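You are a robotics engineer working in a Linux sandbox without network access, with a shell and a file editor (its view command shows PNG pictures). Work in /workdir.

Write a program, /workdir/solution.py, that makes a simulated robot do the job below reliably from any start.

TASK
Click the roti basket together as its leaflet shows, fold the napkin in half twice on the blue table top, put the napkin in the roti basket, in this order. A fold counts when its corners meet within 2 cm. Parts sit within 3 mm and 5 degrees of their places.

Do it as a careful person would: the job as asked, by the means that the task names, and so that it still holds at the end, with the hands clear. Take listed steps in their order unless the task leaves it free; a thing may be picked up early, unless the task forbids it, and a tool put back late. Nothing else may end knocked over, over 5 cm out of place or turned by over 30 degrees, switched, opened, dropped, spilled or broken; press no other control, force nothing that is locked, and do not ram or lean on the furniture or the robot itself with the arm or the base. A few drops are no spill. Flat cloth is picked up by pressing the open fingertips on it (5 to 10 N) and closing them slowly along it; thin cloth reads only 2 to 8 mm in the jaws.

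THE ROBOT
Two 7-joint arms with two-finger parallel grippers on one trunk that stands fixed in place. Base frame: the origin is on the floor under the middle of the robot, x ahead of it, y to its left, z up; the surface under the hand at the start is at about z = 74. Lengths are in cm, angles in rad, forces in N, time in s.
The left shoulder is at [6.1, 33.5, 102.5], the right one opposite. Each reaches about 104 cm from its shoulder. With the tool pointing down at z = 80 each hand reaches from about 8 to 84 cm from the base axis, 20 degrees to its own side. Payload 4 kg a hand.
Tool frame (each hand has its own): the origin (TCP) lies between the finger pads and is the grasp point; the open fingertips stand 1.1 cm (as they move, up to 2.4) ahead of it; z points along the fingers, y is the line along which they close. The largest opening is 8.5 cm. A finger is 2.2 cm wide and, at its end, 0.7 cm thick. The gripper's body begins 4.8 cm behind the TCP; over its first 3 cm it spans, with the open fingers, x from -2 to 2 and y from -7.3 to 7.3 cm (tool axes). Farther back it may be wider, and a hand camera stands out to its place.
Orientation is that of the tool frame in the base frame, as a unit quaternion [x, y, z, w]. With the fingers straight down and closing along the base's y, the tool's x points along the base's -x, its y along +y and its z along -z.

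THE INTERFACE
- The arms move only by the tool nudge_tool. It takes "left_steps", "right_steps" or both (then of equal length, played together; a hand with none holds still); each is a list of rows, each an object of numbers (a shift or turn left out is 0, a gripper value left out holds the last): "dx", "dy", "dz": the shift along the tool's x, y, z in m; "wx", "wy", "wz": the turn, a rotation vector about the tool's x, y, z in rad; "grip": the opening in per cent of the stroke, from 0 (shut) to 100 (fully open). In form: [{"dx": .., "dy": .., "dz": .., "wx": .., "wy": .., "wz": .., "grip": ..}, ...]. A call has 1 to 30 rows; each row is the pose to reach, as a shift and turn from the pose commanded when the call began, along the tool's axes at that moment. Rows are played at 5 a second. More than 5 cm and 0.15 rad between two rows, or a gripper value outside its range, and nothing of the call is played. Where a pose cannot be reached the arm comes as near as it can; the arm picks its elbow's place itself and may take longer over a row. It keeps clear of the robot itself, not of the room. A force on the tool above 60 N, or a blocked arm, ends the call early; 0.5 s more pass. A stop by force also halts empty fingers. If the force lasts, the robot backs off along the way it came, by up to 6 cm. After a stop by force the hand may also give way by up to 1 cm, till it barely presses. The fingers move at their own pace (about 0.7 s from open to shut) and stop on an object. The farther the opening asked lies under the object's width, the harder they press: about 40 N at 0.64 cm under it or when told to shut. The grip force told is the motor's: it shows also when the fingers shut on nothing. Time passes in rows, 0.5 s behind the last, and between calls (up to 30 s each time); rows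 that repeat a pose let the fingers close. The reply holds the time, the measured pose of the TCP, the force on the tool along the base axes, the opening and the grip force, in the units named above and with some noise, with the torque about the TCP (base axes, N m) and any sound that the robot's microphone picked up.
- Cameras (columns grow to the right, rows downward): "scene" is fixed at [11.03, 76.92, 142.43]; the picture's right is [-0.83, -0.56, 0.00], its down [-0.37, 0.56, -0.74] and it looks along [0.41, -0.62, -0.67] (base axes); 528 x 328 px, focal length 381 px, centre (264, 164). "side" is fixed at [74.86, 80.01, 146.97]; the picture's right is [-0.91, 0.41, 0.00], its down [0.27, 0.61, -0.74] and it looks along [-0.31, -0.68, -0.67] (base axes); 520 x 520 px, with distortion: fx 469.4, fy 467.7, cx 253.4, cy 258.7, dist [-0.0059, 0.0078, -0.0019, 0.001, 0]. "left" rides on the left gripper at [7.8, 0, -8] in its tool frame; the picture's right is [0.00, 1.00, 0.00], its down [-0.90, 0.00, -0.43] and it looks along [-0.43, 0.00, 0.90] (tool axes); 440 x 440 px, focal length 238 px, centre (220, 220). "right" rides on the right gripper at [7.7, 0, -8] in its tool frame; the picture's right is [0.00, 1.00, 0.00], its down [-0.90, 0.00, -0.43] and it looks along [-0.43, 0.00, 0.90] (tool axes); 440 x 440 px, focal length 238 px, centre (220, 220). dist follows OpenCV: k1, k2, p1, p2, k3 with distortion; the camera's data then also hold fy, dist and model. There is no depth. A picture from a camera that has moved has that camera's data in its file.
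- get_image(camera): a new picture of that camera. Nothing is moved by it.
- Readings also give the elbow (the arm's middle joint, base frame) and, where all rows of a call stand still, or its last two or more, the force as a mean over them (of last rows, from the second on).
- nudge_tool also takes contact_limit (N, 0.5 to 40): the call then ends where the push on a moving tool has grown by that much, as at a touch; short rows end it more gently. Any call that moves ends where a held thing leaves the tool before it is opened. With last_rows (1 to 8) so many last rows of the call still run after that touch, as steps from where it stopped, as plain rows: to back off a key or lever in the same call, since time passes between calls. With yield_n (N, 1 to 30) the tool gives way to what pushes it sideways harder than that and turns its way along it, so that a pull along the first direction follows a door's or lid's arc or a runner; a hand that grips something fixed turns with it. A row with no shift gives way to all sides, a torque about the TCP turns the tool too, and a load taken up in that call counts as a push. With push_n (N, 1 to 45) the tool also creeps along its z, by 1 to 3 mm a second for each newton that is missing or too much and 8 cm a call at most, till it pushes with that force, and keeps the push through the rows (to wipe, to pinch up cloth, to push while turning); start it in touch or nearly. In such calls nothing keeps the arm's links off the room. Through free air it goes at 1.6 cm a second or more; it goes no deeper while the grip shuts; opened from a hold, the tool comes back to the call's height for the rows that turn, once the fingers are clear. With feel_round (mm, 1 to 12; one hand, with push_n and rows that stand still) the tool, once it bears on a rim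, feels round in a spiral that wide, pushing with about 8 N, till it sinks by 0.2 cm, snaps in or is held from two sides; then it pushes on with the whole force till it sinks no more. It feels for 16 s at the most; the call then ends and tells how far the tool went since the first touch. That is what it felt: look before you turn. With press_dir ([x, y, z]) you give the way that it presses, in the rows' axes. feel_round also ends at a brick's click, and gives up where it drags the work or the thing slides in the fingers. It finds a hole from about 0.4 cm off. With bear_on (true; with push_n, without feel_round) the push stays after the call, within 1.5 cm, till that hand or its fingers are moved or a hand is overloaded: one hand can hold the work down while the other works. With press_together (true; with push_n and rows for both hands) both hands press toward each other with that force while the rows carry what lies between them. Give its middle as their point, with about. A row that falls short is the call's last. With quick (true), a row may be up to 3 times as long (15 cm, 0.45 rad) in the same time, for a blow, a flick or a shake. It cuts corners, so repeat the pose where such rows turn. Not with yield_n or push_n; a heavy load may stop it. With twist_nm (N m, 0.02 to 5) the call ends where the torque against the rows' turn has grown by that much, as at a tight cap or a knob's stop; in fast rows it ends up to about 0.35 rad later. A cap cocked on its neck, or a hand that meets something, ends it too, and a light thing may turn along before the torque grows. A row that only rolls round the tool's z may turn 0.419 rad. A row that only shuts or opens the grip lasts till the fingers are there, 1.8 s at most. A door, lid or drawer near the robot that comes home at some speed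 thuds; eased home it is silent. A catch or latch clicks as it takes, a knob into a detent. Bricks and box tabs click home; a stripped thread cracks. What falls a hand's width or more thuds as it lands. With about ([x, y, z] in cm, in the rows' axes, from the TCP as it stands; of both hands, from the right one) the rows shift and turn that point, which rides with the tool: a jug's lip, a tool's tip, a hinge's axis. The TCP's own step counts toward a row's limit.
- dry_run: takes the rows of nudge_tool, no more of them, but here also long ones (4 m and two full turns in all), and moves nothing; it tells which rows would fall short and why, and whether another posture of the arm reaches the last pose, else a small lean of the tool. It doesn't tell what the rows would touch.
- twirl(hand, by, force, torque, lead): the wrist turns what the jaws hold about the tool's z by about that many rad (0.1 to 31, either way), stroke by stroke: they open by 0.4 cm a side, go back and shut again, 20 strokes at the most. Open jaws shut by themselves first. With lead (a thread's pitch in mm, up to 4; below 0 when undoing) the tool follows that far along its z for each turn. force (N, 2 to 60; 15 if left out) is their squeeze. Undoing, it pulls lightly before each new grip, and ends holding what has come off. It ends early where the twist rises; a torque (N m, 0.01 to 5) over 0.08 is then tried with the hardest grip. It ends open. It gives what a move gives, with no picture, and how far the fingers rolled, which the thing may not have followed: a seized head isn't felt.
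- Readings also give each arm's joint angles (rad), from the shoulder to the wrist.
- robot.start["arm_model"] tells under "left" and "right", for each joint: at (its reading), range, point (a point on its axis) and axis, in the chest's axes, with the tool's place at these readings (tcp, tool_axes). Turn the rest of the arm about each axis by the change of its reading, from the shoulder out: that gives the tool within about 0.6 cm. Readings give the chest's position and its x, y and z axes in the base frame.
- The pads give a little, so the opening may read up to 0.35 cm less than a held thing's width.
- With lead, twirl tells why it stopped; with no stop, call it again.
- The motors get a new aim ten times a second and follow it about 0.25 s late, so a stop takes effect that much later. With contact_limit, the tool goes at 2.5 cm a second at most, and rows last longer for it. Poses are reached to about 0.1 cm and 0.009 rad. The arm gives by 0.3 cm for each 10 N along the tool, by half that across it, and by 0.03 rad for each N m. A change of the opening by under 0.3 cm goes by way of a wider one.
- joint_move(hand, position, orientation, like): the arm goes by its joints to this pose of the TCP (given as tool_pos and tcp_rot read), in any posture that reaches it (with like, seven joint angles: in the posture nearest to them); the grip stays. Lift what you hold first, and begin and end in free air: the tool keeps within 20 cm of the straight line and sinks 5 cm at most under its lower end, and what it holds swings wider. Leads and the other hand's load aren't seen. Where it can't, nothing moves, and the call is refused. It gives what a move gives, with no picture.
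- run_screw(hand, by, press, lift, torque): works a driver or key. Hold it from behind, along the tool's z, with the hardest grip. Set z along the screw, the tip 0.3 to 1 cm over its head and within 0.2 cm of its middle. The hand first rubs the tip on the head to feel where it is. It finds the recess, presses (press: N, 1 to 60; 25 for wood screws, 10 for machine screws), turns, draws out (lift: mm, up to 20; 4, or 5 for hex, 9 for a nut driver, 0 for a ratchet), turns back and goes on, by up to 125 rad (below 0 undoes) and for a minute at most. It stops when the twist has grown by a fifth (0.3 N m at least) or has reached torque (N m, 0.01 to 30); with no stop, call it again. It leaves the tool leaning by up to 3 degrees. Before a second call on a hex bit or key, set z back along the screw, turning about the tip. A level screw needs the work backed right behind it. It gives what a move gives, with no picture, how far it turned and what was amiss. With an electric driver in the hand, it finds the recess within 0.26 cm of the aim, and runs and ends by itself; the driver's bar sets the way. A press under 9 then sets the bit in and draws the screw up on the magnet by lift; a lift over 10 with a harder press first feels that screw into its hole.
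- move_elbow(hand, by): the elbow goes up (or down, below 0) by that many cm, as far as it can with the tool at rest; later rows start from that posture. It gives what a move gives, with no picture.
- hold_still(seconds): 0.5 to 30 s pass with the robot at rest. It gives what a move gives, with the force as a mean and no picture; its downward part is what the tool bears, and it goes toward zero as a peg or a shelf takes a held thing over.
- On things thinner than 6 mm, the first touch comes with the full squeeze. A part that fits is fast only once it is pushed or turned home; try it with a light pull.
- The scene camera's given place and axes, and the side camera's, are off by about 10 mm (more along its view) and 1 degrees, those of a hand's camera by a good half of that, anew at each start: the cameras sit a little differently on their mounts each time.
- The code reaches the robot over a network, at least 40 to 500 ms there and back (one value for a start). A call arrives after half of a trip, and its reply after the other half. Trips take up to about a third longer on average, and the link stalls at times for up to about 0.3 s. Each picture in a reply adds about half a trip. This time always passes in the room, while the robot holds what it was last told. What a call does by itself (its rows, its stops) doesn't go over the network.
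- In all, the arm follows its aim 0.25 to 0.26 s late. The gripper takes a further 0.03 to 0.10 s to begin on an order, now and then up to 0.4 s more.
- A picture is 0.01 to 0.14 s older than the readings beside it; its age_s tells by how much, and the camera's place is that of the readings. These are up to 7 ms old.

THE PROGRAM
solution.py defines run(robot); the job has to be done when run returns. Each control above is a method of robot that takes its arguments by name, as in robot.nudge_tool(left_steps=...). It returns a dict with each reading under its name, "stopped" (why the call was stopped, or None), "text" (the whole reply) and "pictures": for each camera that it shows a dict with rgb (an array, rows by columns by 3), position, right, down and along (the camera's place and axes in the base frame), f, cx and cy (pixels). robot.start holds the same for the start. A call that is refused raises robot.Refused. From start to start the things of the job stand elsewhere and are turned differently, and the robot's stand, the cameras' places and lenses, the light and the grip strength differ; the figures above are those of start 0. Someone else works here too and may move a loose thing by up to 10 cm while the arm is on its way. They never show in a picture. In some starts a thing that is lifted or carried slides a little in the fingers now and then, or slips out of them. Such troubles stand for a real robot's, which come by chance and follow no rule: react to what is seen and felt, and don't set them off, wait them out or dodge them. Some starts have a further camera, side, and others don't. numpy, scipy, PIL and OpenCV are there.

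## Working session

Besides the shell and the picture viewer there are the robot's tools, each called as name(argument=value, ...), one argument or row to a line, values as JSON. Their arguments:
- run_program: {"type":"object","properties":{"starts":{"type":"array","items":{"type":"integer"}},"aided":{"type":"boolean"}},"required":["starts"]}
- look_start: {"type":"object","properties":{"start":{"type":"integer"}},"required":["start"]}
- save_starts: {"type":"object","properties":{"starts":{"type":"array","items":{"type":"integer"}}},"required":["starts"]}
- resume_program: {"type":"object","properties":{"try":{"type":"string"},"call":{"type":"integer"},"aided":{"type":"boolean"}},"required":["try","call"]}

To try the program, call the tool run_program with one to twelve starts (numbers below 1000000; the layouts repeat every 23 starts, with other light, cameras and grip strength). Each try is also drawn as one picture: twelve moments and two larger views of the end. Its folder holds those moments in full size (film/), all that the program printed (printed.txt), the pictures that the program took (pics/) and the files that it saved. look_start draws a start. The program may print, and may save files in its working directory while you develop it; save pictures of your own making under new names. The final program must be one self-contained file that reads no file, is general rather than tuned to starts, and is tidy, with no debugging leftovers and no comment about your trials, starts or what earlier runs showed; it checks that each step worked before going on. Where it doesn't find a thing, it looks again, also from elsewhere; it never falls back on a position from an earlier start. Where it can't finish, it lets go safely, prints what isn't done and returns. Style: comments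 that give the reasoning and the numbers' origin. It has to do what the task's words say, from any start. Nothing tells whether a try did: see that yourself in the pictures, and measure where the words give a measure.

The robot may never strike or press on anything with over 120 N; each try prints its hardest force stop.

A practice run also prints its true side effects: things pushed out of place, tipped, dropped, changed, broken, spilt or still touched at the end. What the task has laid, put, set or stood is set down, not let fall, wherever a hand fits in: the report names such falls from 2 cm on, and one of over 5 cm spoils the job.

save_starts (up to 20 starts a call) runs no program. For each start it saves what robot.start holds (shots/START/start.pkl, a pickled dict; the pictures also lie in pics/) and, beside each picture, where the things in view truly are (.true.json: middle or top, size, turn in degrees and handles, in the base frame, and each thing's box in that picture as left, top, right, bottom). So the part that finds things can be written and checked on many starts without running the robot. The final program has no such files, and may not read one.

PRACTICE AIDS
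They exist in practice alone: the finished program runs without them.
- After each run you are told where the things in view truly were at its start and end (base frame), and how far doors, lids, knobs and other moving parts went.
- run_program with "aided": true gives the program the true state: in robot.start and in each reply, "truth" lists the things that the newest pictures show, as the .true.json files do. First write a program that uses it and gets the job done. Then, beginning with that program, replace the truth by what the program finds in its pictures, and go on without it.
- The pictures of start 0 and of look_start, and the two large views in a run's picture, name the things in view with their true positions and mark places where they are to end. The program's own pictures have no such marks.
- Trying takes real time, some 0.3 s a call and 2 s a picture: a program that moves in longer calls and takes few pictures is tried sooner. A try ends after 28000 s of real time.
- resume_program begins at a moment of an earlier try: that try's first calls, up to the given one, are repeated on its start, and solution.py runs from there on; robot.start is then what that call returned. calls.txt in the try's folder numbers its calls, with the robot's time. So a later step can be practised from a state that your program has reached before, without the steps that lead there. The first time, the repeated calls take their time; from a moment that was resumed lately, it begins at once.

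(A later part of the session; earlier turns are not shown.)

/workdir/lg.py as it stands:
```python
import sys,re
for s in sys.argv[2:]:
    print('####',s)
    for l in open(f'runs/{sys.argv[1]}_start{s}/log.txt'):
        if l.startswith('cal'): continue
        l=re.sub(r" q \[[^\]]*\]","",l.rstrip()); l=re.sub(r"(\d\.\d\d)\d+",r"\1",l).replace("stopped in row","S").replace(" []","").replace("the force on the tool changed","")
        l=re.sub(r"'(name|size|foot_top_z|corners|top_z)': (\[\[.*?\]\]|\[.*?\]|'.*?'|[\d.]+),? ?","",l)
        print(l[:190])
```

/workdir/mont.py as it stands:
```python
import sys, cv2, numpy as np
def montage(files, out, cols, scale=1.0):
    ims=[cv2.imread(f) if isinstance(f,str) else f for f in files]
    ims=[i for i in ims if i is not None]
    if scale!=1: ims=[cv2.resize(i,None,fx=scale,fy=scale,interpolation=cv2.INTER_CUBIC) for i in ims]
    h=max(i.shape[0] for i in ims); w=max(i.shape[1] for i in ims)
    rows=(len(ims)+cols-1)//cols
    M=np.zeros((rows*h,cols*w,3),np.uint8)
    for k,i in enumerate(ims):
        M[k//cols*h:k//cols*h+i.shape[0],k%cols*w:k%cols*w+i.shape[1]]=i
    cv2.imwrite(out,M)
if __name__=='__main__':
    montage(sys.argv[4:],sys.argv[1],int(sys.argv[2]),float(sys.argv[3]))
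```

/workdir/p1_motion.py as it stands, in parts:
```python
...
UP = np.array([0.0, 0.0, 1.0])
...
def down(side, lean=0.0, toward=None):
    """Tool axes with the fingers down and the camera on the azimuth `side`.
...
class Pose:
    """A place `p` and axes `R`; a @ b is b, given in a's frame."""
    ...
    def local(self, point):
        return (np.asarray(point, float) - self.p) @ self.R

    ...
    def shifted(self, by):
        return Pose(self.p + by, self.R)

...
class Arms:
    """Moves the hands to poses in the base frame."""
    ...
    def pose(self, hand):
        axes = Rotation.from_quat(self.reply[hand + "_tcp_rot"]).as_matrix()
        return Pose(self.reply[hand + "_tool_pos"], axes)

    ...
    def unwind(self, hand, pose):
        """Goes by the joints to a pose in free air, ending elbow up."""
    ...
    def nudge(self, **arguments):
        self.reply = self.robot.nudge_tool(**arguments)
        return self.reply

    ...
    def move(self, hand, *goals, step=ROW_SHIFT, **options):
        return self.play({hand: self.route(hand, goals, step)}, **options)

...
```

View /workdir/runs/034_start3/film.png

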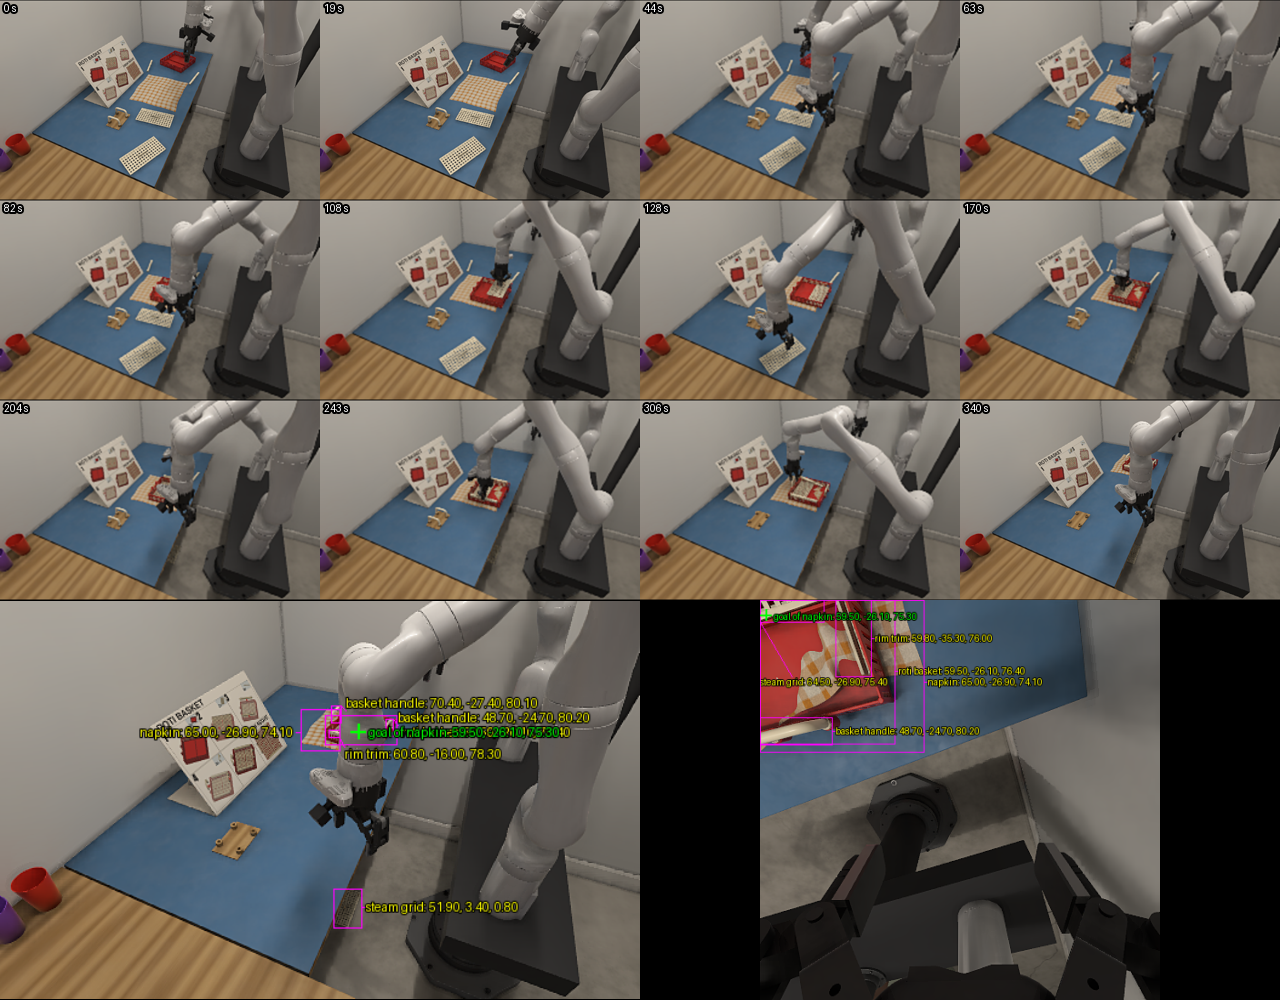

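```bash
cd /workdir
for s in 1 2 7 9 10 11 13 18 19 20 22; do python lg.py 034 $s | grep -E "####|==|MOVED|touch|push|feel|RES|NOT|FAR|thud|left the|^grip" | sed -E 's/ \[[-0-9., ]*\] F \[[^]]*\]//; s/ at \[.*//; s/g \[[^]]*\]//; s/basket \[.*//; s/op [0-9.]+ [0-9.]+ *$//; s/ S [0-9]+ \([a-z ]*\):/ S/; s/ [lr] [0-9]+\.[0-9]//; s/cost [0-9.]*//; s/above //; s/off \(0, 0\)//; s/op [0-9.]+ [0-9.]+//; s/RES [a-z]* \([^)]*\)//; s/heard: //; s/ +/ /g' | paste -sd'|' | sed 's/|==/\n  /g' ; done
```

```text
#### 1
   grid left roll 0 0.0|grip |touch True 0.03 |push8 0.01 | err [0.1 0. 0. ] 0.0 [0, 0] 
   grid left roll 0 0.0|grip |touch True 0.06 |push8 0.03 | err [0.1 0.3 0.1] 0.0 [0, 0] 
   trim right roll 0 180.0|grip |touch False 0.08 S ['snap']|push8 0.04 | err [ 0. 0. -0.05] 0.0 [0, 0] 
   trim right roll 0 0.0|grip |touch False -0.04 S ['snap']|push8 -0.05 | err [0. 0.1 0.05] 0.0 [0, 0] 
   handle left roll 0 0.0|grip |touch True 0.07 |push8 -0.01 ['snap']| err [ 0. 0.1 -0.1] 0.0 [0, 0] 
   handle left roll 0 0.0|grip |touch True 0.14 |push8 -0.02 ['snap']| err [ 0.1 -0.2 0.1] 0.0 [0, 0] 
#### 2
   grid left roll 0 0.0|grip |touch True 0.16 |push8 0.03 | err [-0. 0. 0.] 0.0 [0, 0] 
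   grid left roll 0 180.0|grip |touch True 0.09 |push8 -0.19 | err [0.22 0.6 0.2 ] 0.0 [12, 2] 
   trim right roll 0 180.0|grip |touch True 0.13 |push8 -0.00 ['snap']| err [-0.08 -0.1 -0.05] 0.0 [0, 0] 
   trim right roll 0 0.0|grip |touch False 1.07 S ['thud']|push8 -1.14 | err [ 2.54 -10.01 -3.75] 33.0 [90, 0] 
   handle left roll 0 0.0|grip |touch False 0.04 S ['snap']|push8 -0.34 | err [-0.03 0.06 0.1 ] -0.0 [0, 0] 
   handle left roll 0 0.0|grip |touch True 0.07 |push8 -0.05 ['snap']| err [ 0.03 -0.06 0. ] -0.0 [0, 0] |bover ['thud, thud']
#### 7
   grid left roll 0 0.0|grip |FAR steam grid|FAR steam grid|touch True -0.01 |push8 -1.02 |FAR steam grid| err [0. 0. 0.] 0.0 [0, 0] 
   grid left roll 0 180.0|grip |touch True 0.06 |push8 -0.01 | err [0.1 0.1 0. ] 0.0 [0, 0] 
   trim right roll 0 0.0|grip |touch True 0.10 |push8 0.00 ['snap']| err [0.1 0.1 0.05] 0.0 [0, 0] 
   trim right roll 0 0.0|grip |touch True 0.10 |push8 -0.09 ['snap']| err [ 0. 0. -0.05] 0.0 [0, 0] 
   handle left roll 0 0.0|grip |touch True 0.10 |push8 -0.03 ['snap']| err [0. 0.1 0.1] 0.0 [0, 0] 
   handle left roll 0 0.0|grip |touch False 0.82 S |push8 -0.20 | err [-0. 1. 0.5] 0.0 [26, 0] 
#### 9
   grid left roll 0 0.0|grip |touch False off (0, 0.15) 0.17 S |push8 0.18 | err [0. 0.3 0.2] 0.0 [2, 0] 
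   grid left roll 0 180.0|grip |touch True off (0, 0.15) 0.24 |push8 -0.09 | err [-0.12 0.6 0.2 ] 0.0 [0, 2] 
   trim right roll -20 0.0|grip |touch False off (0, 0.15) 0.81 S |push8 -0.08 ['snap']| err [-0.02 -0. -0.05] -0.0 [0, 0] 
   trim right roll 0 0.0|grip |touch False off (0, 0.15) 0.85 S |push8 -0.59 | err [-0. 3.32 -3.65] 2.0 [5, 0] 
   handle left roll 0 0.0|grip |touch True off (0, 0.15) 0.11 |push8 -0.01 ['snap']| err [-0.03 0.08 0.1 ] -0.0 [0, 0] 
   handle left roll 0 0.0|grip |touch False off (0, 0.15) 1.18 S |push8 0.55 |push14 -0.91 | err [ 0.05 -0.03 0.1 ] -1.0 [0, 0] 
#### 10
   grid right roll 0 0.0|grip |touch False off (0.3, 0) 3.44 S |push8 2.39 |push14 1.04 |feel 1.04 S the force on the tool passed ['thud']| err [-0.12 -0.11 0. ] 0.0 [0, 0] 
   grid left roll 0 0.0|grip |FAR steam grid|touch True off (0.3, 0) -0.09 |push8 -2.71 | err [ 0.12 10.11 0. ] 0.0 [0, 0] 
   trim right roll 0 180.0|grip |touch True off (0.3, 0) 0.08 |push8 -0.23 | err [ 0.36 -0.09 -0.15] 0.0 [0, 1] 
   trim right roll 10 180.0|grip |touch True off (0.3, 0) -0.01 |push8 -0.64 | err [ 0.45 0.02 -0.05] 0.0 [0, 7] 
   handle left roll 0 0.0|grip |touch False off (0.3, 0) 1.12 S |push8 0.31 |push14 -2.04 | err [-0.3 -4.1 -5.5] 12.0 [0, 93] 
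   handle left roll 0 0.0|grip |touch False off (0.3, 0) 1.15 S |push8 0.29 |push14 -1.68 | err [0.2 0.8 0.8] -3.0 [15, 94] 
#### 11
   grid left roll 0 0.0|grip |touch False off (0, 0.3) 0.25 S |push8 0.23 | err [0.1 0.4 0.2] 0.0 [2, 0] 
   grid left roll 0 180.0|grip |touch False off (0, 0.3) 0.35 S |push8 0.28 |push14 0.24 | err [-0.1 0.1 0.2] 0.0 [2, 2] 
   trim right roll 0 180.0|grip |touch False off (0, 0.3) 0.85 S |push8 0.15 | err [ 0.54 3.39 -3.75] 0.0 [0, 0] 
   trim right roll 0 180.0|grip |touch False off (0, 0.3) 0.71 S |push8 0.70 |push14 0.63 |feel 0.46 | err [ 0.08 0.99 -2.45] -1.0 [0, 0] 
   handle left roll 0 0.0|grip |touch False off (0, 0.3) 1.13 S |push8 -0.11 ['snap']| err [-0.07 0.09 0.1 ] -1.0 [0, 1] 
   handle left roll 0 0.0|grip |touch False off (0, 0.3) 1.05 S |push8 -0.17 ['snap']| err [ 0.07 -0.09 -0.1 ] 0.0 [0, 0] 
#### 13
   grid left roll 0 180.0|grip |touch False 0.13 S |push8 0.09 | err [-0.1 0. 0. ] 0.0 [0, 0] 
   grid left roll 0 0.0|grip |touch True 0.08 |push8 0.01 | err [0.1 0.1 0. ] 0.0 [0, 0] 
   trim right roll 20 0.0|grip |touch True 0.11 |push8 -0.07 ['snap']| err [0. 0. 0.05] 0.0 [0, 0] 
   trim right roll 0 0.0|grip |touch True 0.04 |push8 -0.06 ['snap']| err [-0.1 -0.1 -0.05] 0.0 [0, 0] 
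   handle left roll 0 0.0|grip |touch False 0.14 S |push8 -0.04 ['snap']| err [0. 0.1 0.1] 0.0 [0, 0] 
   handle left roll 0 0.0|grip |touch True 0.12 |push8 -0.09 ['snap']| err [ 0. -0.1 0. ] 0.0 [0, 0] 
#### 18
   grid left roll 0 180.0|grip |touch True 0.09 |push8 -0.10 | err [-0.1 0. 0. ] 1.0 [0, 0] 
   grid left roll 0 0.0|grip |touch True -0.01 |push8 -0.03 | err [ 0.19 -0.1 -0.1 ] 0.0 [12, 0] 
   trim right roll 0 0.0|grip |touch True 0.03 |push8 -0.21 ['snap']| err [-0.02 0.1 0.05] 0.0 [0, 0] 
   trim right roll 10 180.0|grip |touch False 1.36 S |push8 1.09 |push14 0.59 |feel -0.90 S it sank and bears again, or i ['snap']| err [-0.02 0.04 -0.05] 0.0 [0, 0] 
   handle left roll 0 0.0|grip |touch True 0.04 |push8 -0.10 ['snap']| err [0.05 0.05 0. ] 0.0 [0, 0] 
   handle left roll 0 0.0|grip |touch False 1.02 S |push8 -0.41 | err [-1.72 3.95 -5.5 ] 9.0 [93, 0] 
#### 19
   grid left roll 0 0.0|grip |touch True 0.08 |push8 0.02 | err [ 0.01 -0.1 0. ] -1.0 [0, 0] 
   grid left roll 0 180.0|grip |touch True 0.03 |push8 -0.19 | err [0.31 0.09 0. ] 0.0 [6, 0] 
   trim right roll 0 0.0|grip |touch False 0.06 S ['snap']|push8 -0.02 | err [ 0.02 -0. -0.05] 0.0 [0, 0] 
   trim right roll 0 0.0|grip |touch False 0.01 S ['snap']|push8 -0.06 | err [0.08 0.1 0.05] 0.0 [0, 0] 
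   handle left roll 0 0.0|grip |touch False 0.10 S ['snap']|push8 -0.01 | err [0.01 0.1 0.1 ] 0.0 [0, 0] 
   handle left roll 0 0.0|grip |touch True 0.10 |push8 -0.11 ['snap']| err [0.09 0. 0. ] 0.0 [0, 0] 
#### 20
   grid left roll 0 0.0|grip |touch False off (0.15, 0) 0.09 S |push8 0.05 | err [0.1 0.1 0. ] 0.0 [0, 0] 
   grid left roll 0 0.0|grip |touch True off (0.15, 0) -0.03 |push8 -0.14 | err [0.1 0. 0. ] 0.0 [0, 0] 
   trim right roll 0 180.0|grip |touch False off (0.15, 0) 0.70 S |push8 -0.63 | err [ 0.7 -0.1 -0.15] 0.0 [0, 0] 
   trim left roll 0 0.0|MOVED [ 34.5 -16.3 75.25] [ 29.9 -10.8 75.25] 62.0|grip |touch True off (0.15, 0) 0.03 |push8 -0.15 ['snap']| err [ 0. -0.1 -0.05] 0.0 [0, 0] 
   handle left roll 0 0.0|grip |touch False off (0.15, 0) 0.31 S |push8 -0.67 ['snap']| err [0.1 0.1 0. ] 0.0 [0, 0] 
   handle left roll 0 0.0|grip |touch False off (0.15, 0) 1.01 S |push8 -0.08 ['snap']| err [-0.1 -0.1 0. ] 0.0 [0, 0] 
#### 22
   grid left roll 0 180.0|grip |touch True off (0.3, 0) 0.14 |push8 -0.03 | err [0.3 0.1 0. ] 0.0 [0, 0] 
   grid left roll 0 180.0|grip |touch True off (0.3, 0) 0.10 |push8 -0.09 | err [ 0.22 0.2 -0.1 ] -1.0 [30, 5] 
   trim right roll -20 0.0|grip |touch True off (0.3, 0) 0.06 |push8 -0.01 | err [ 0.42 -0.01 -0.05] 0.0 [0, 5] 
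   trim right roll 0 0.0|grip |touch False off (0.3, 0) 0.18 S |push8 0.04 | err [0.38 0.09 0.15] 0.0 [5, 0] 
   handle left roll 0 0.0|grip |touch False off (0.3, 0) 1.84 S |push8 1.80 |push14 1.80 |feel 1.40 | err [-0.15 3.9 -0.4 ] 22.0 [0, 100] 
   handle left roll 0 0.0|grip |touch False off (0.3, 0) 1.05 S |push8 -0.09 ['snap']| err [-0.02 -0.09 0.1 ] 0.0 [0, 100] 
```

```bash
cd /workdir && python - <<'E'
import pickle,glob,numpy as np
for s in (1,2,3,7,9,10,11,13,18,19,20,22):
    prev={}
    for f in sorted(glob.glob(f'runs/034_start{s}/[0-9]*.pkl')):
        d=pickle.load(open(f,'rb'))
        if s in(7,10,20) and any(k in f for k in('look','pre','bdone')) and ('grid' in f or 'bdone' in f or (s==20 and 'trim' in f)):
            print(s,f.split('/')[-1],d['last']['t'],d['last'][d['cam']+'_tool_pos'],[(t['centre'],t['yaw']) for t in d['truth'] if t['name']==('rim trim' if s==20 else 'steam grid')]) if s!=20 or 'grid' not in f else 0
E
grep -h "inhand" runs/034_start{1,2,13,19,18,20}/log.txt | sed -E 's/.*inhand//' | paste -sd' ' | cut -c1-2500; grep -l "left the tool" runs/034*/log.txt; python lg.py 034 18 | grep -A8 "roll 10"; python lg.py 034 7 | tail -22 | head -12
```

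```text
7 17_bdone_r.pkl 76.5 [49.03, -0.05, 92.9] [([48.1, 22.2, 74.8], -60.0), ([48.1, 43.8, 74.8], 41.0)]
7 18_gridlook_l.pkl 82.3 [48.1, 22.14, 85.23] [([48.1, 22.2, 74.8], -60.0), ([48.1, 43.8, 74.8], 41.0)]
7 19_gridpre_l.pkl 85.4 [48.09, 22.14, 79.64] [([52.1, 23.5, 74.8], -59.0), ([48.1, 43.8, 74.8], 41.0)]
7 24_gridlook_l.pkl 109.6 [47.91, 43.81, 85.21] [([52.1, 23.5, 74.8], -59.0), ([48.1, 43.8, 74.8], 41.0)]
7 25_gridpre_l.pkl 111.9 [48.11, 43.86, 79.52] [([52.1, 23.5, 74.8], -59.0), ([48.1, 43.8, 74.8], 41.0)]
7 58_bdone_r.pkl 269.7 [57.1, -34.59, 93.15] [([52.1, 23.5, 74.8], -59.0), ([61.7, -35.5, 75.4], -6.0)]
10 17_bdone_r.pkl 87.8 [45.92, 1.09, 93.08] [([37.8, 23.8, 74.8], 72.0), ([41.8, 43.4, 74.8], -140.0)]
10 18_gridlook_r.pkl 93.6 [37.79, 23.63, 85.44] [([37.8, 23.8, 74.8], 72.0), ([41.8, 43.4, 74.8], -140.0)]
10 19_gridpre_r.pkl 96.8 [37.79, 23.91, 79.5] [([37.8, 23.8, 74.8], 72.0), ([41.8, 43.4, 74.8], -140.0)]
10 24_gridlook_l.pkl 133.9 [41.77, 43.43, 85.34] [([50.0, 1.7, 75.3], -2.0), ([41.8, 43.4, 74.8], -140.0)]
10 25_gridpre_l.pkl 137.1 [41.79, 43.3, 79.52] [([50.0, 1.7, 75.3], -2.0), ([35.3, 38.0, 74.8], -140.0)]
10 58_bdone_r.pkl 336.1 [52.13, -31.5, 93.05] [([57.7, -31.8, 76.1], -7.0), ([35.3, 38.0, 74.8], -140.0)]
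20 17_bdone_r.pkl 75.0 [45.88, 0.86, 93.05] [([29.9, -10.8, 74.6], 62.0), ([71.0, -29.8, 74.6], 99.0)]
20 30_trimlook_r.pkl 141.4 [70.94, -29.79, 84.57] [([29.9, -10.8, 74.6], 62.0), ([71.0, -29.8, 74.6], 99.0)]
20 31_trimpre_r.pkl 144.6 [71.03, -29.85, 78.85] [([29.9, -10.8, 74.6], 62.0), ([71.0, -29.8, 74.6], 99.0)]
20 36_trimlook_l.pkl 171.8 [34.39, -16.4, 84.6] [([29.9, -10.8, 74.6], 62.0), ([45.8, 11.0, 78.3], -180.0)]
20 37_trimpre_l.pkl 174.9 [29.93, -10.83, 78.75] [([29.9, -10.8, 74.6], 62.0), ([45.8, 11.0, 78.3], -180.0)]
20 58_bdone_r.pkl 271.4 [50.84, -26.46, 93.07] [([49.5, -36.6, 78.3], -7.0), ([50.6, -16.3, 78.2], 173.0)]
 [-0.07  0.03 -0.07]  [-0.07 -0.   -0.14]  [-0.01  0.09 -0.1 ]  [ 0.05 -0.01 -0.18]  [-0.25 -0.05 -0.22]  [-0.18  0.03 -0.28]  [-0.08  0.03  0.01]  [-0.03 -0.04  0.06]  [-0.03  0.13  0.02]  [ 0.01  0.11 -0.05]  [ 0.01  0.07 -0.18]  [-0.07  0.04 -0.18]  [ 0.12 -0.06  0.31]  [0.05 0.01 0.26]  [-0.07  0.05  0.13]  [-0.    0.05  0.09]  [ 0.1  -0.09 -0.17]  [ 0.17 -0.01 -0.17]  [ 0.21 -0.03 -0.04]  [ 0.19  0.05 -0.1 ]  [-0.    0.06 -0.06]  [ 0.04  0.11 -0.13]  [ 0.02  0.18 -0.35]  [-0.04  0.1  -0.25]  [-0.12  0.06 -0.13]  [-0.14 -0.   -0.17]  [ 0.04  0.06 -0.05]  [-0.06 -0.05 -0.03]  [-0.05  0.12  0.47]  [0.   0.08 0.42]  [ 0.09  0.02 -0.01]  [ 0.02  0.01 -0.02]  [ 0.1  -0.01 -0.27]  [ 0.14 -0.03 -0.26]  [ 0.08 -0.06  0.06]  [ 0.04 -0.03 -0.04]  [ 0.16  0.   -0.07]  [ 0.08  0.   -0.1 ]  [-0.    0.02 -0.02]  [-0.05  0.07 -0.03]  [-0.08 -0.05 -0.06]  [ 0.02 -0.02 -0.12]  [-0.01 -0.02  0.14]  [-0.03  0.02  0.12]  [-0.05 -0.01 -0.08]  [-0.06 -0.02 -0.18]  [ 0.03  0.07 -0.05]  [ 0.03 -0.01 -0.05]  [ 0.15  0.07 -0.06]  [ 0.07  0.01 -0.05]  [-0.04 -0.02 -0.11]  [ 0.    0.   -0.08]  [-0.06  0.04 -0.28]  [-0.11  0.03 -0.17]  [ 0.01 -0.    0.01]  [-0.02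 -0.02  0.1 ]  [-0.05 -0.12 -0.14]  [-0.08 -0.14 -0.14]  [ 0.27 -0.2   0.  ]  [ 0.27 -0.23  0.02]  [-0.07  0.06  0.26]  [-0.05 -0.    0.18]  [-0.06 -0.04 -0.05]  [-0.09 -0.    0.03]  [-0.01  0.   -0.08]  [ 0.09 -0.02 -0.12]  [ 0.09 -0.13 -0.  ]  [ 0.01  0.04 -0.01]  [ 0.03  0.04 -0.09]  [0.01 0.07 0.02]  [-0.13  0.02 -0.35]  [-0.16 -0.03 -0.41]
== trim right cost 0.51 roll 10 g [ 0.  0. -1.] 180.0 at [ 31.9  -39.    75.25] 79.0 seat [ 46.78 -15.9   79.  ] 0.99
look r 160.7 [33.29, -39.49, 84.43] F [-0.3, -0.6, 0.4] op 8.51 0.1 
down False [ 32.36 -39.09  76.58] r 165.7 [32.55, -39.13, 76.64] F [-1.2, -0.2, 0.6] op 2.75 0.0 S 8 (right hand): 
grip r 169.7 [32.33, -39.01, 76.77] F [-1.3, 0.8, 1.7] op 1.23 25.2 
lift r 171.3 [32.31, -39.08, 78.81] F [0.0, 0.3, -0.9] op 1.23 24.8 
hover True r 174.9 [46.89, -16.01, 82.83] F [-0.3, -0.2, 0.2] op 1.23 25.0 
  part [ 46.9  -16.    81.45] -179.0 [3, 0] seat [ 46.78 -15.9   79.  ] -179.0 inhand [ 0.01 -0.    0.01]
  part [ 46.9  -15.8   80.75] -179.0 [3, 0] seat [ 46.78 -15.7   79.  ] -179.0 inhand [-0.02 -0.02  0.1 ]
touch False off (0, 0) above 1.36 r 177.8 [46.65, -15.77, 81.83] F [1.4, 0.3, 0.4] op 1.19 24.8 S 2 (right hand): 
push8 above -0.03 l 213.7 [38.02, -0.56, 83.55] F [-0.1, -2.9, 7.5] op 0.97 26.2  ['heard: snap']
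RES handle (0, 0) err [0.  0.1 0.1] 0.0 [0, 0] basket [48.9  -0.6  74.05] 0.0
== handle left cost 0.1 roll 0 g [ 0.  0. -1.] 0.0 at [68.   33.8  79.45] 0.0 seat [59.9  -0.6  82.35] -90.00
look l 220.6 [67.84, 33.72, 86.54] F [1.1, -0.7, -0.6] op 8.52 0.1 
down True [68.   33.8  80.67] l 225.4 [67.87, 33.79, 80.65] F [-0.2, 1.2, 0.5] op 2.98 0.2 
grip l 226.6 [67.87, 33.76, 80.63] F [-0.1, -0.2, -0.3] op 0.97 25.8 
lift l 228.2 [67.93, 33.8, 82.6] F [0.9, 0.2, -1.2] op 0.97 25.4 
hover True l 232.0 [59.71, -0.58, 89.74] F [-0.7, -0.7, -0.1] op 0.97 25.6 
  part [59.7  -0.7  89.25] -90.00 [0, 0] seat [59.9  -0.6  82.35] -90.00 inhand [ 0.12  0.01 -0.73]
  part [60.   -0.5  84.15] -90.00 [0, 0] seat [59.9  -0.6  82.35] -90.00 inhand [ 0.06  0.01 -0.66]
touch False off (0, 0) above 0.82 l 236.0 [59.78, -0.69, 83.73] F [-0.7, -0.9, -0.7] op 0.97 25.9 S 5 (left hand):  
push8 above -0.20 l 238.2 [59.94, -0.58, 82.71] F [0.4, 0.8, -0.4] op 0.97 25.4 
```

```bash
cd /workdir && python mont.py v/a.png 4 0.9 runs/034_start{1,2,3,7,9,10,11,13,18,19,20,22}/02_survey_r.png
```

```text
(no output)
```

View /workdir/v/a.png

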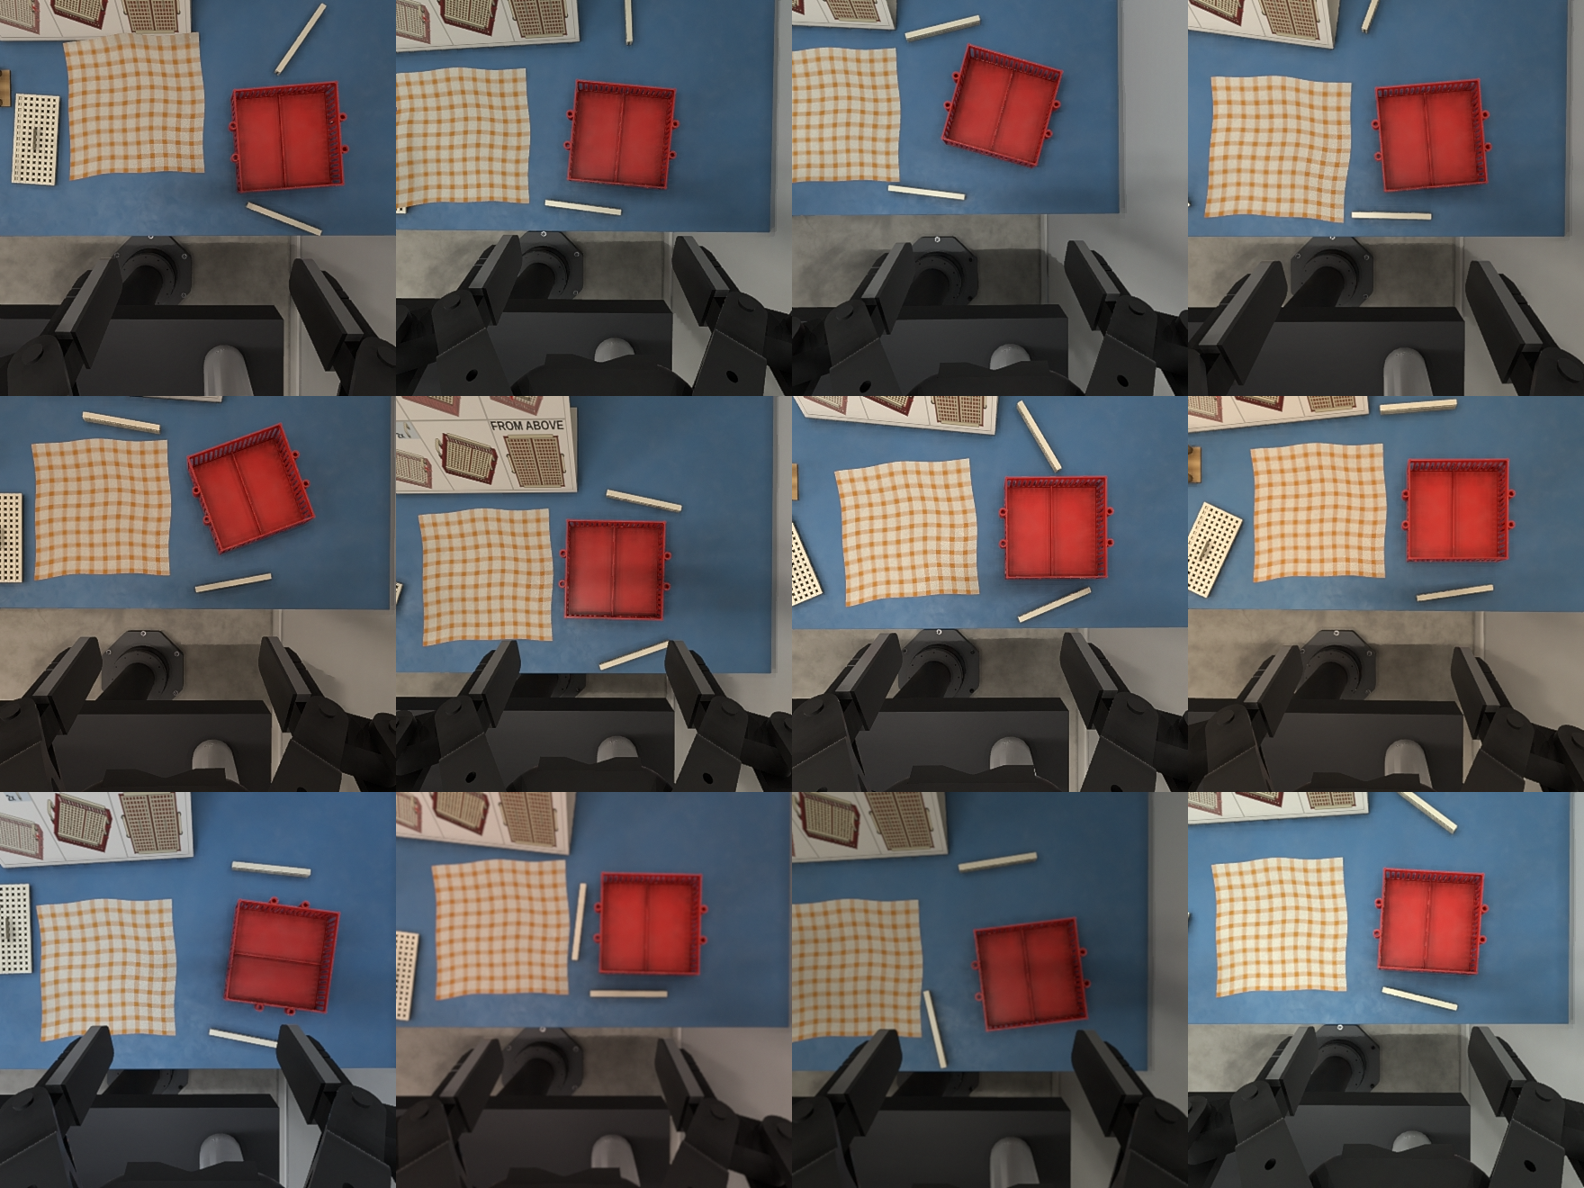

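```bash
cd /workdir
cat > a2.py <<'E'
def main(robot,k):
    a=Arms(robot); h='right'; P=Pose([55,-40,92],down(-20)); a.unwind(h,P)
    def err(G,tag):
        Q=a.pose(h); c=a.robot.get_image(camera=h)['pictures'][h] if tag.endswith('*') else None
        print(tag,a.reply['t'],Q.p-G.p,np.degrees(Rotation.from_matrix(Q.R@G.R.T).as_rotvec()),'' if c is None else Q.local(c['position']))
    err(P,'unwind')
    for i in range(6): a.move(h,P); err(P,'same'+'*'*(i<3))
    for i in range(4): a.nudge(right_steps=[{}]); err(P,'still')
    a.reply=robot.hold_still(seconds=1); err(P,'hold'); a.reply=robot.hold_still(seconds=5); err(P,'hold5*')
    for i in range(8): P=P.shifted(-0.3*UP); a.move(h,P); err(P,'down.3'+'*'*(i<3))
    for i in range(5): a.nudge(right_steps=[{'dz':0.003}]); P=P.shifted(-0.3*UP); err(P,'open.3')
    for i in range(4):
        P=P.shifted([3*(-1)**i,2,1.5]); a.move(h,P); err(P,'far')
        for j in range(2): a.move(h,P); err(P,'  fix')
        P=P.shifted(-1.5*UP); a.move(h,P,step=0.3,contact_limit=0.8+0.3*i); err(P,f'  descend {a.reply["stopped"]}')
E
cat p1_motion.py dev.py a2.py > solution.py
```

```text
(no output)
```

run_program(
  starts=[0,7],
  aided=true,
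)

```text
start 0: the program ran to its end; ended at 68 s after 49 calls; force stops 0; side effects: none; picture: runs/035_start0/film.png
truly, at the start (base frame, cm): roti basket middle [57.6, -37.9, 76.2], turned -93.0 degrees; steam grid middle [49.2, 22.5, 74.8], turned 91.0 degrees; steam grid middle [48.7, 42.1, 74.8], turned 159.0 degrees; basket handle middle [68.0, 33.8, 77.2], turned -90.0 degrees; rim trim middle [43.7, -29.8, 74.6], turned -89.0 degrees; basket handle middle [68.0, 26.8, 77.2], turned -90.0 degrees; rim trim middle [74.8, -32.1, 74.6], turned -77.0 degrees; napkin middle [57.6, -2.8, 74.0], its own corners [[41.2, 12.2, 74.1], [42.6, -18.0, 74.1], [73.0, -17.3, 74.2], [71.6, 13.0, 74.1]], 100% lying open; blue table top top [70.0, -6.7, 74.0], turned -90.0 degrees; roti basket top [57.6, -37.9, 75.2], turned -93.0 degrees; roti basket leaflet middle [86.2, 4.4, 87.3], turned -90.0 degrees
truly, at the end (base frame, cm): roti basket middle [57.6, -37.9, 76.2], turned -93.0 degrees; steam grid middle [49.2, 22.5, 74.8], turned 91.0 degrees; steam grid middle [48.7, 42.1, 74.8], turned 159.0 degrees; basket handle middle [68.0, 33.8, 77.2], turned -90.0 degrees; rim trim middle [43.7, -29.8, 74.6], turned -89.0 degrees; basket handle middle [68.0, 26.8, 77.2], turned -90.0 degrees; rim trim middle [74.8, -32.1, 74.6], turned -77.0 degrees; napkin middle [57.6, -2.8, 74.0], its own corners [[41.2, 12.2, 74.1], [42.6, -18.0, 74.1], [73.0, -17.3, 74.2], [71.6, 13.0, 74.1]], 100% lying open; blue table top top [70.0, -6.7, 74.0], turned -90.0 degrees; roti basket top [57.6, -37.9, 75.2], turned -93.0 degrees; roti basket leaflet middle [86.2, 4.4, 87.3], turned -90.0 degrees

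start 7: the program ran to its end; ended at 54 s after 49 calls; force stops 0; side effects: none; picture: runs/035_start7/film.png
truly, at the start (base frame, cm): roti basket middle [56.0, -37.8, 76.2], turned -85.0 degrees; steam grid middle [48.1, 22.2, 74.8], turned -60.0 degrees; steam grid middle [48.1, 43.8, 74.8], turned 41.0 degrees; basket handle middle [68.0, 33.8, 77.2], turned -90.0 degrees; rim trim middle [39.8, -30.0, 74.6], turned -91.0 degrees; basket handle middle [68.0, 26.8, 77.2], turned -90.0 degrees; rim trim middle [87.3, -27.1, 74.6], turned -20.0 degrees; napkin middle [54.3, -5.6, 74.0], its own corners [[39.2, 10.7, 74.1], [38.1, -19.5, 74.1], [68.4, -21.2, 74.2], [69.5, 9.0, 74.1]], 100% lying open; blue table top top [70.0, -6.7, 74.0], turned -90.0 degrees; roti basket top [56.0, -37.8, 75.2], turned -85.0 degrees
truly, at the end (base frame, cm): roti basket middle [56.0, -37.8, 76.2], turned -85.0 degrees; steam grid middle [48.1, 22.2, 74.8], turned -60.0 degrees; steam grid middle [48.1, 43.8, 74.8], turned 41.0 degrees; basket handle middle [68.0, 33.8, 77.2], turned -90.0 degrees; rim trim middle [39.8, -30.0, 74.6], turned -91.0 degrees; basket handle middle [68.0, 26.8, 77.2], turned -90.0 degrees; rim trim middle [87.3, -27.1, 74.6], turned -20.0 degrees; napkin middle [54.3, -5.6, 74.0], its own corners [[39.2, 10.7, 74.1], [38.1, -19.5, 74.1], [68.4, -21.2, 74.2], [69.5, 9.0, 74.1]], 100% lying open; blue table top top [70.0, -6.7, 74.0], turned -90.0 degrees; roti basket top [56.0, -37.8, 75.2], turned -85.0 degrees
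```

```bash
cd /workdir && cut -c1-110 runs/035_start0/log.txt;  cut -c1-110 runs/035_start7/log.txt | head -28
```

```text
unwind 9.2 [-0.03 -0.03 -0.02] [0.15 0.21 0.08] 
same* 10.3 [0.04 0.03 0.01] [-0.25 -0.07  0.08] [ 7.73 -0.1  -8.03]
same* 12.1 [0.04 0.02 0.01] [-0.25 -0.07  0.08] [ 7.73 -0.1  -8.02]
same* 13.8 [0.   0.02 0.05] [ 0.15  0.21 -0.39] [ 7.72 -0.1  -8.02]
same 15.5 [-0.09 -0.02 -0.06] [ 0.41 -0.31  0.08] 
same 16.7 [ 0.04  0.04 -0.02] [-0.27 -0.19  0.08] 
same 17.8 [0.07 0.02 0.09] [0.15 0.21 0.08] 
still 18.9 [0.06 0.01 0.1 ] [0.15 0.21 0.08] 
still 20.0 [0.07 0.01 0.1 ] [0.15 0.21 0.08] 
still 21.1 [0.06 0.01 0.1 ] [0.15 0.21 0.08] 
still 22.2 [0.07 0.01 0.1 ] [0.15 0.21 0.08] 
hold 24.1 [0.07 0.01 0.1 ] [0.15 0.21 0.08] 
hold5* 30.0 [0.07 0.01 0.1 ] [0.15 0.21 0.08] [ 7.69 -0.07 -8.01]
down.3* 31.9 [-0.06 -0.05 -0.06] [0.15 0.21 0.08] [ 7.7  -0.06 -8.02]
down.3* 33.6 [0.03 0.01 0.03] [-0.25 -0.07  0.08] [ 7.67 -0.11 -8.03]
down.3* 35.3 [ 0.01  0.   -0.  ] [-0.25 -0.07 -0.39] [ 7.69 -0.09 -8.06]
down.3 37.0 [ 0.    0.01 -0.03] [0.15 0.21 0.08] 
down.3 38.1 [-0.09 -0.04 -0.03] [0.15 0.21 0.08] 
down.3 39.2 [0.02 0.03 0.04] [ 0.01 -0.58  0.08] 
down.3 40.3 [ 0.04  0.06 -0.01] [-0.25 -0.07  0.08] 
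down.3 41.4 [-0.04 -0.01 -0.03] [0.15 0.21 0.08] 
open.3 42.5 [-0.03  0.   -0.05] [0.15 0.21 0.08] 
open.3 43.6 [ 0.02 -0.09  0.06] [0.15 0.21 0.08] 
open.3 44.7 [-0.05 -0.13  0.01] [ 0.15  0.21 -0.28] 
open.3 45.9 [ 0.   -0.1  -0.01] [ 0.15  0.21 -0.28] 
open.3 46.9 [ 0.03 -0.07  0.04] [ 0.15  0.21 -0.39] 
far 48.0 [ 0.08  0.03 -0.11] [0.06 0.34 0.08] 
  fix 49.1 [-0.03  0.04 -0.01] [ 0.01 -0.58  0.08] 
  fix 50.3 [-0.06  0.01  0.02] [0.15 0.21 0.19] 
  descend None 52.5 [-0.1  -0.03  0.1 ] [-0.27 -0.19 -0.39] 
far 53.6 [ 0.09  0.   -0.  ] [ 0.11 -0.02  0.08] 
  fix 54.7 [ 0.01  0.01 -0.01] [0.13 0.09 0.08] 
  fix 55.8 [-0.06 -0.06 -0.02] [0.13 0.09 0.08] 
  descend None 57.7 [-0.05  0.06  0.03] [-0.25 -0.07  0.08] 
far 58.8 [ 0.14 -0.04  0.06] [-0.36 -0.05  0.08] 
  fix 59.9 [-0.09  0.01 -0.07] [0.13 0.09 0.19] 
  fix 61.0 [-0.01 -0.09 -0.04] [ 0.15  0.21 -0.39] 
  descend None 63.0 [-0.01  0.11  0.01] [ 0.09 -0.13 -0.04] 
far 64.2 [ 0.02  0.13 -0.04] [ 0.09 -0.13 -0.04] 
  fix 65.3 [ 0.04 -0.07  0.06] [ 0.09 -0.13 -0.04] 
  fix 66.4 [ 0.02 -0.06 -0.08] [-0.19  0.27 -0.04] 
  descend None 68.3 [ 0.   -0.05  0.04] [0.   0.   0.42] 
unwind 9.0 [ 0.07 -0.02  0.01] [0.13 0.09 0.19] 
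same* 9.9 [-0.08  0.03  0.01] [-0.27 -0.19 -0.28] [ 7.7  -0.13 -8.04]
same* 10.9 [ 0.09  0.01 -0.01] [0.15 0.21 0.19] [ 7.65 -0.09 -8.01]
same* 11.9 [-0.05 -0.09  0.02] [-0.27 -0.19 -0.28] [ 7.7  -0.15 -8.02]
same 12.9 [ 0.02  0.09 -0.1 ] [0.13 0.09 0.19] 
same 13.8 [ 0.04 -0.02  0.07] [0.13 0.09 0.19] 
same 14.6 [-0.09 -0.03 -0.01] [-0.25 -0.07 -0.28] 
still 15.4 [-0.08 -0.02 -0.02] [-0.25 -0.07 -0.28] 
still 16.2 [-0.08 -0.02 -0.01] [-0.25 -0.07 -0.28] 
still 17.1 [-0.08 -0.02 -0.01] [-0.25 -0.07 -0.28] 
still 17.9 [-0.08 -0.02 -0.02] [-0.25 -0.07 -0.28] 
hold 19.5 [-0.08 -0.02 -0.01] [-0.25 -0.07 -0.28] 
hold5* 25.2 [-0.08 -0.02 -0.02] [-0.25 -0.07 -0.28] [ 7.73 -0.12 -8.05]
down.3* 26.2 [0.06 0.06 0.03] [0.25 0.07 0.19] [ 7.69 -0.14 -8.03]
down.3* 27.2 [-0.02 -0.06  0.02] [-0.25 -0.07 -0.28] [ 7.67 -0.07 -8.04]
down.3* 28.2 [-0.02  0.05 -0.04] [0.15 0.21 0.19] [ 7.66 -0.1  -8.04]
down.3 29.3 [ 0.01 -0.05 -0.07] [0.15 0.21 0.19] 
down.3 30.2 [-0.05  0.04  0.08] [ 0.01 -0.58 -0.28] 
down.3 31.0 [ 0.1  -0.02  0.12] [-0.25 -0.07  0.19] 
down.3 31.8 [-0.08 -0.07 -0.1 ] [ 0.13  0.09 -0.28] 
down.3 32.6 [0.03 0.04 0.01] [0.15 0.21 0.19] 
open.3 33.5 [ 0.01  0.05 -0.03] [0.15 0.21 0.19] 
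open.3 34.3 [0.03 0.07 0.05] [0.15 0.21 0.19] 
open.3 35.1 [ 0.02  0.06 -0.  ] [0.15 0.21 0.19] 
open.3 35.9 [ 0.07  0.03 -0.02] [0.15 0.21 0.19] 
open.3 36.7 [ 0.06  0.06 -0.02] [0.15 0.21 0.19] 
far 37.6 [-0.04 -0.04 -0.  ] [-0.34  0.06  0.08] 
  fix 38.4 [-0.02  0.12 -0.  ] [ 0.21 -0.15 -0.15] 
```

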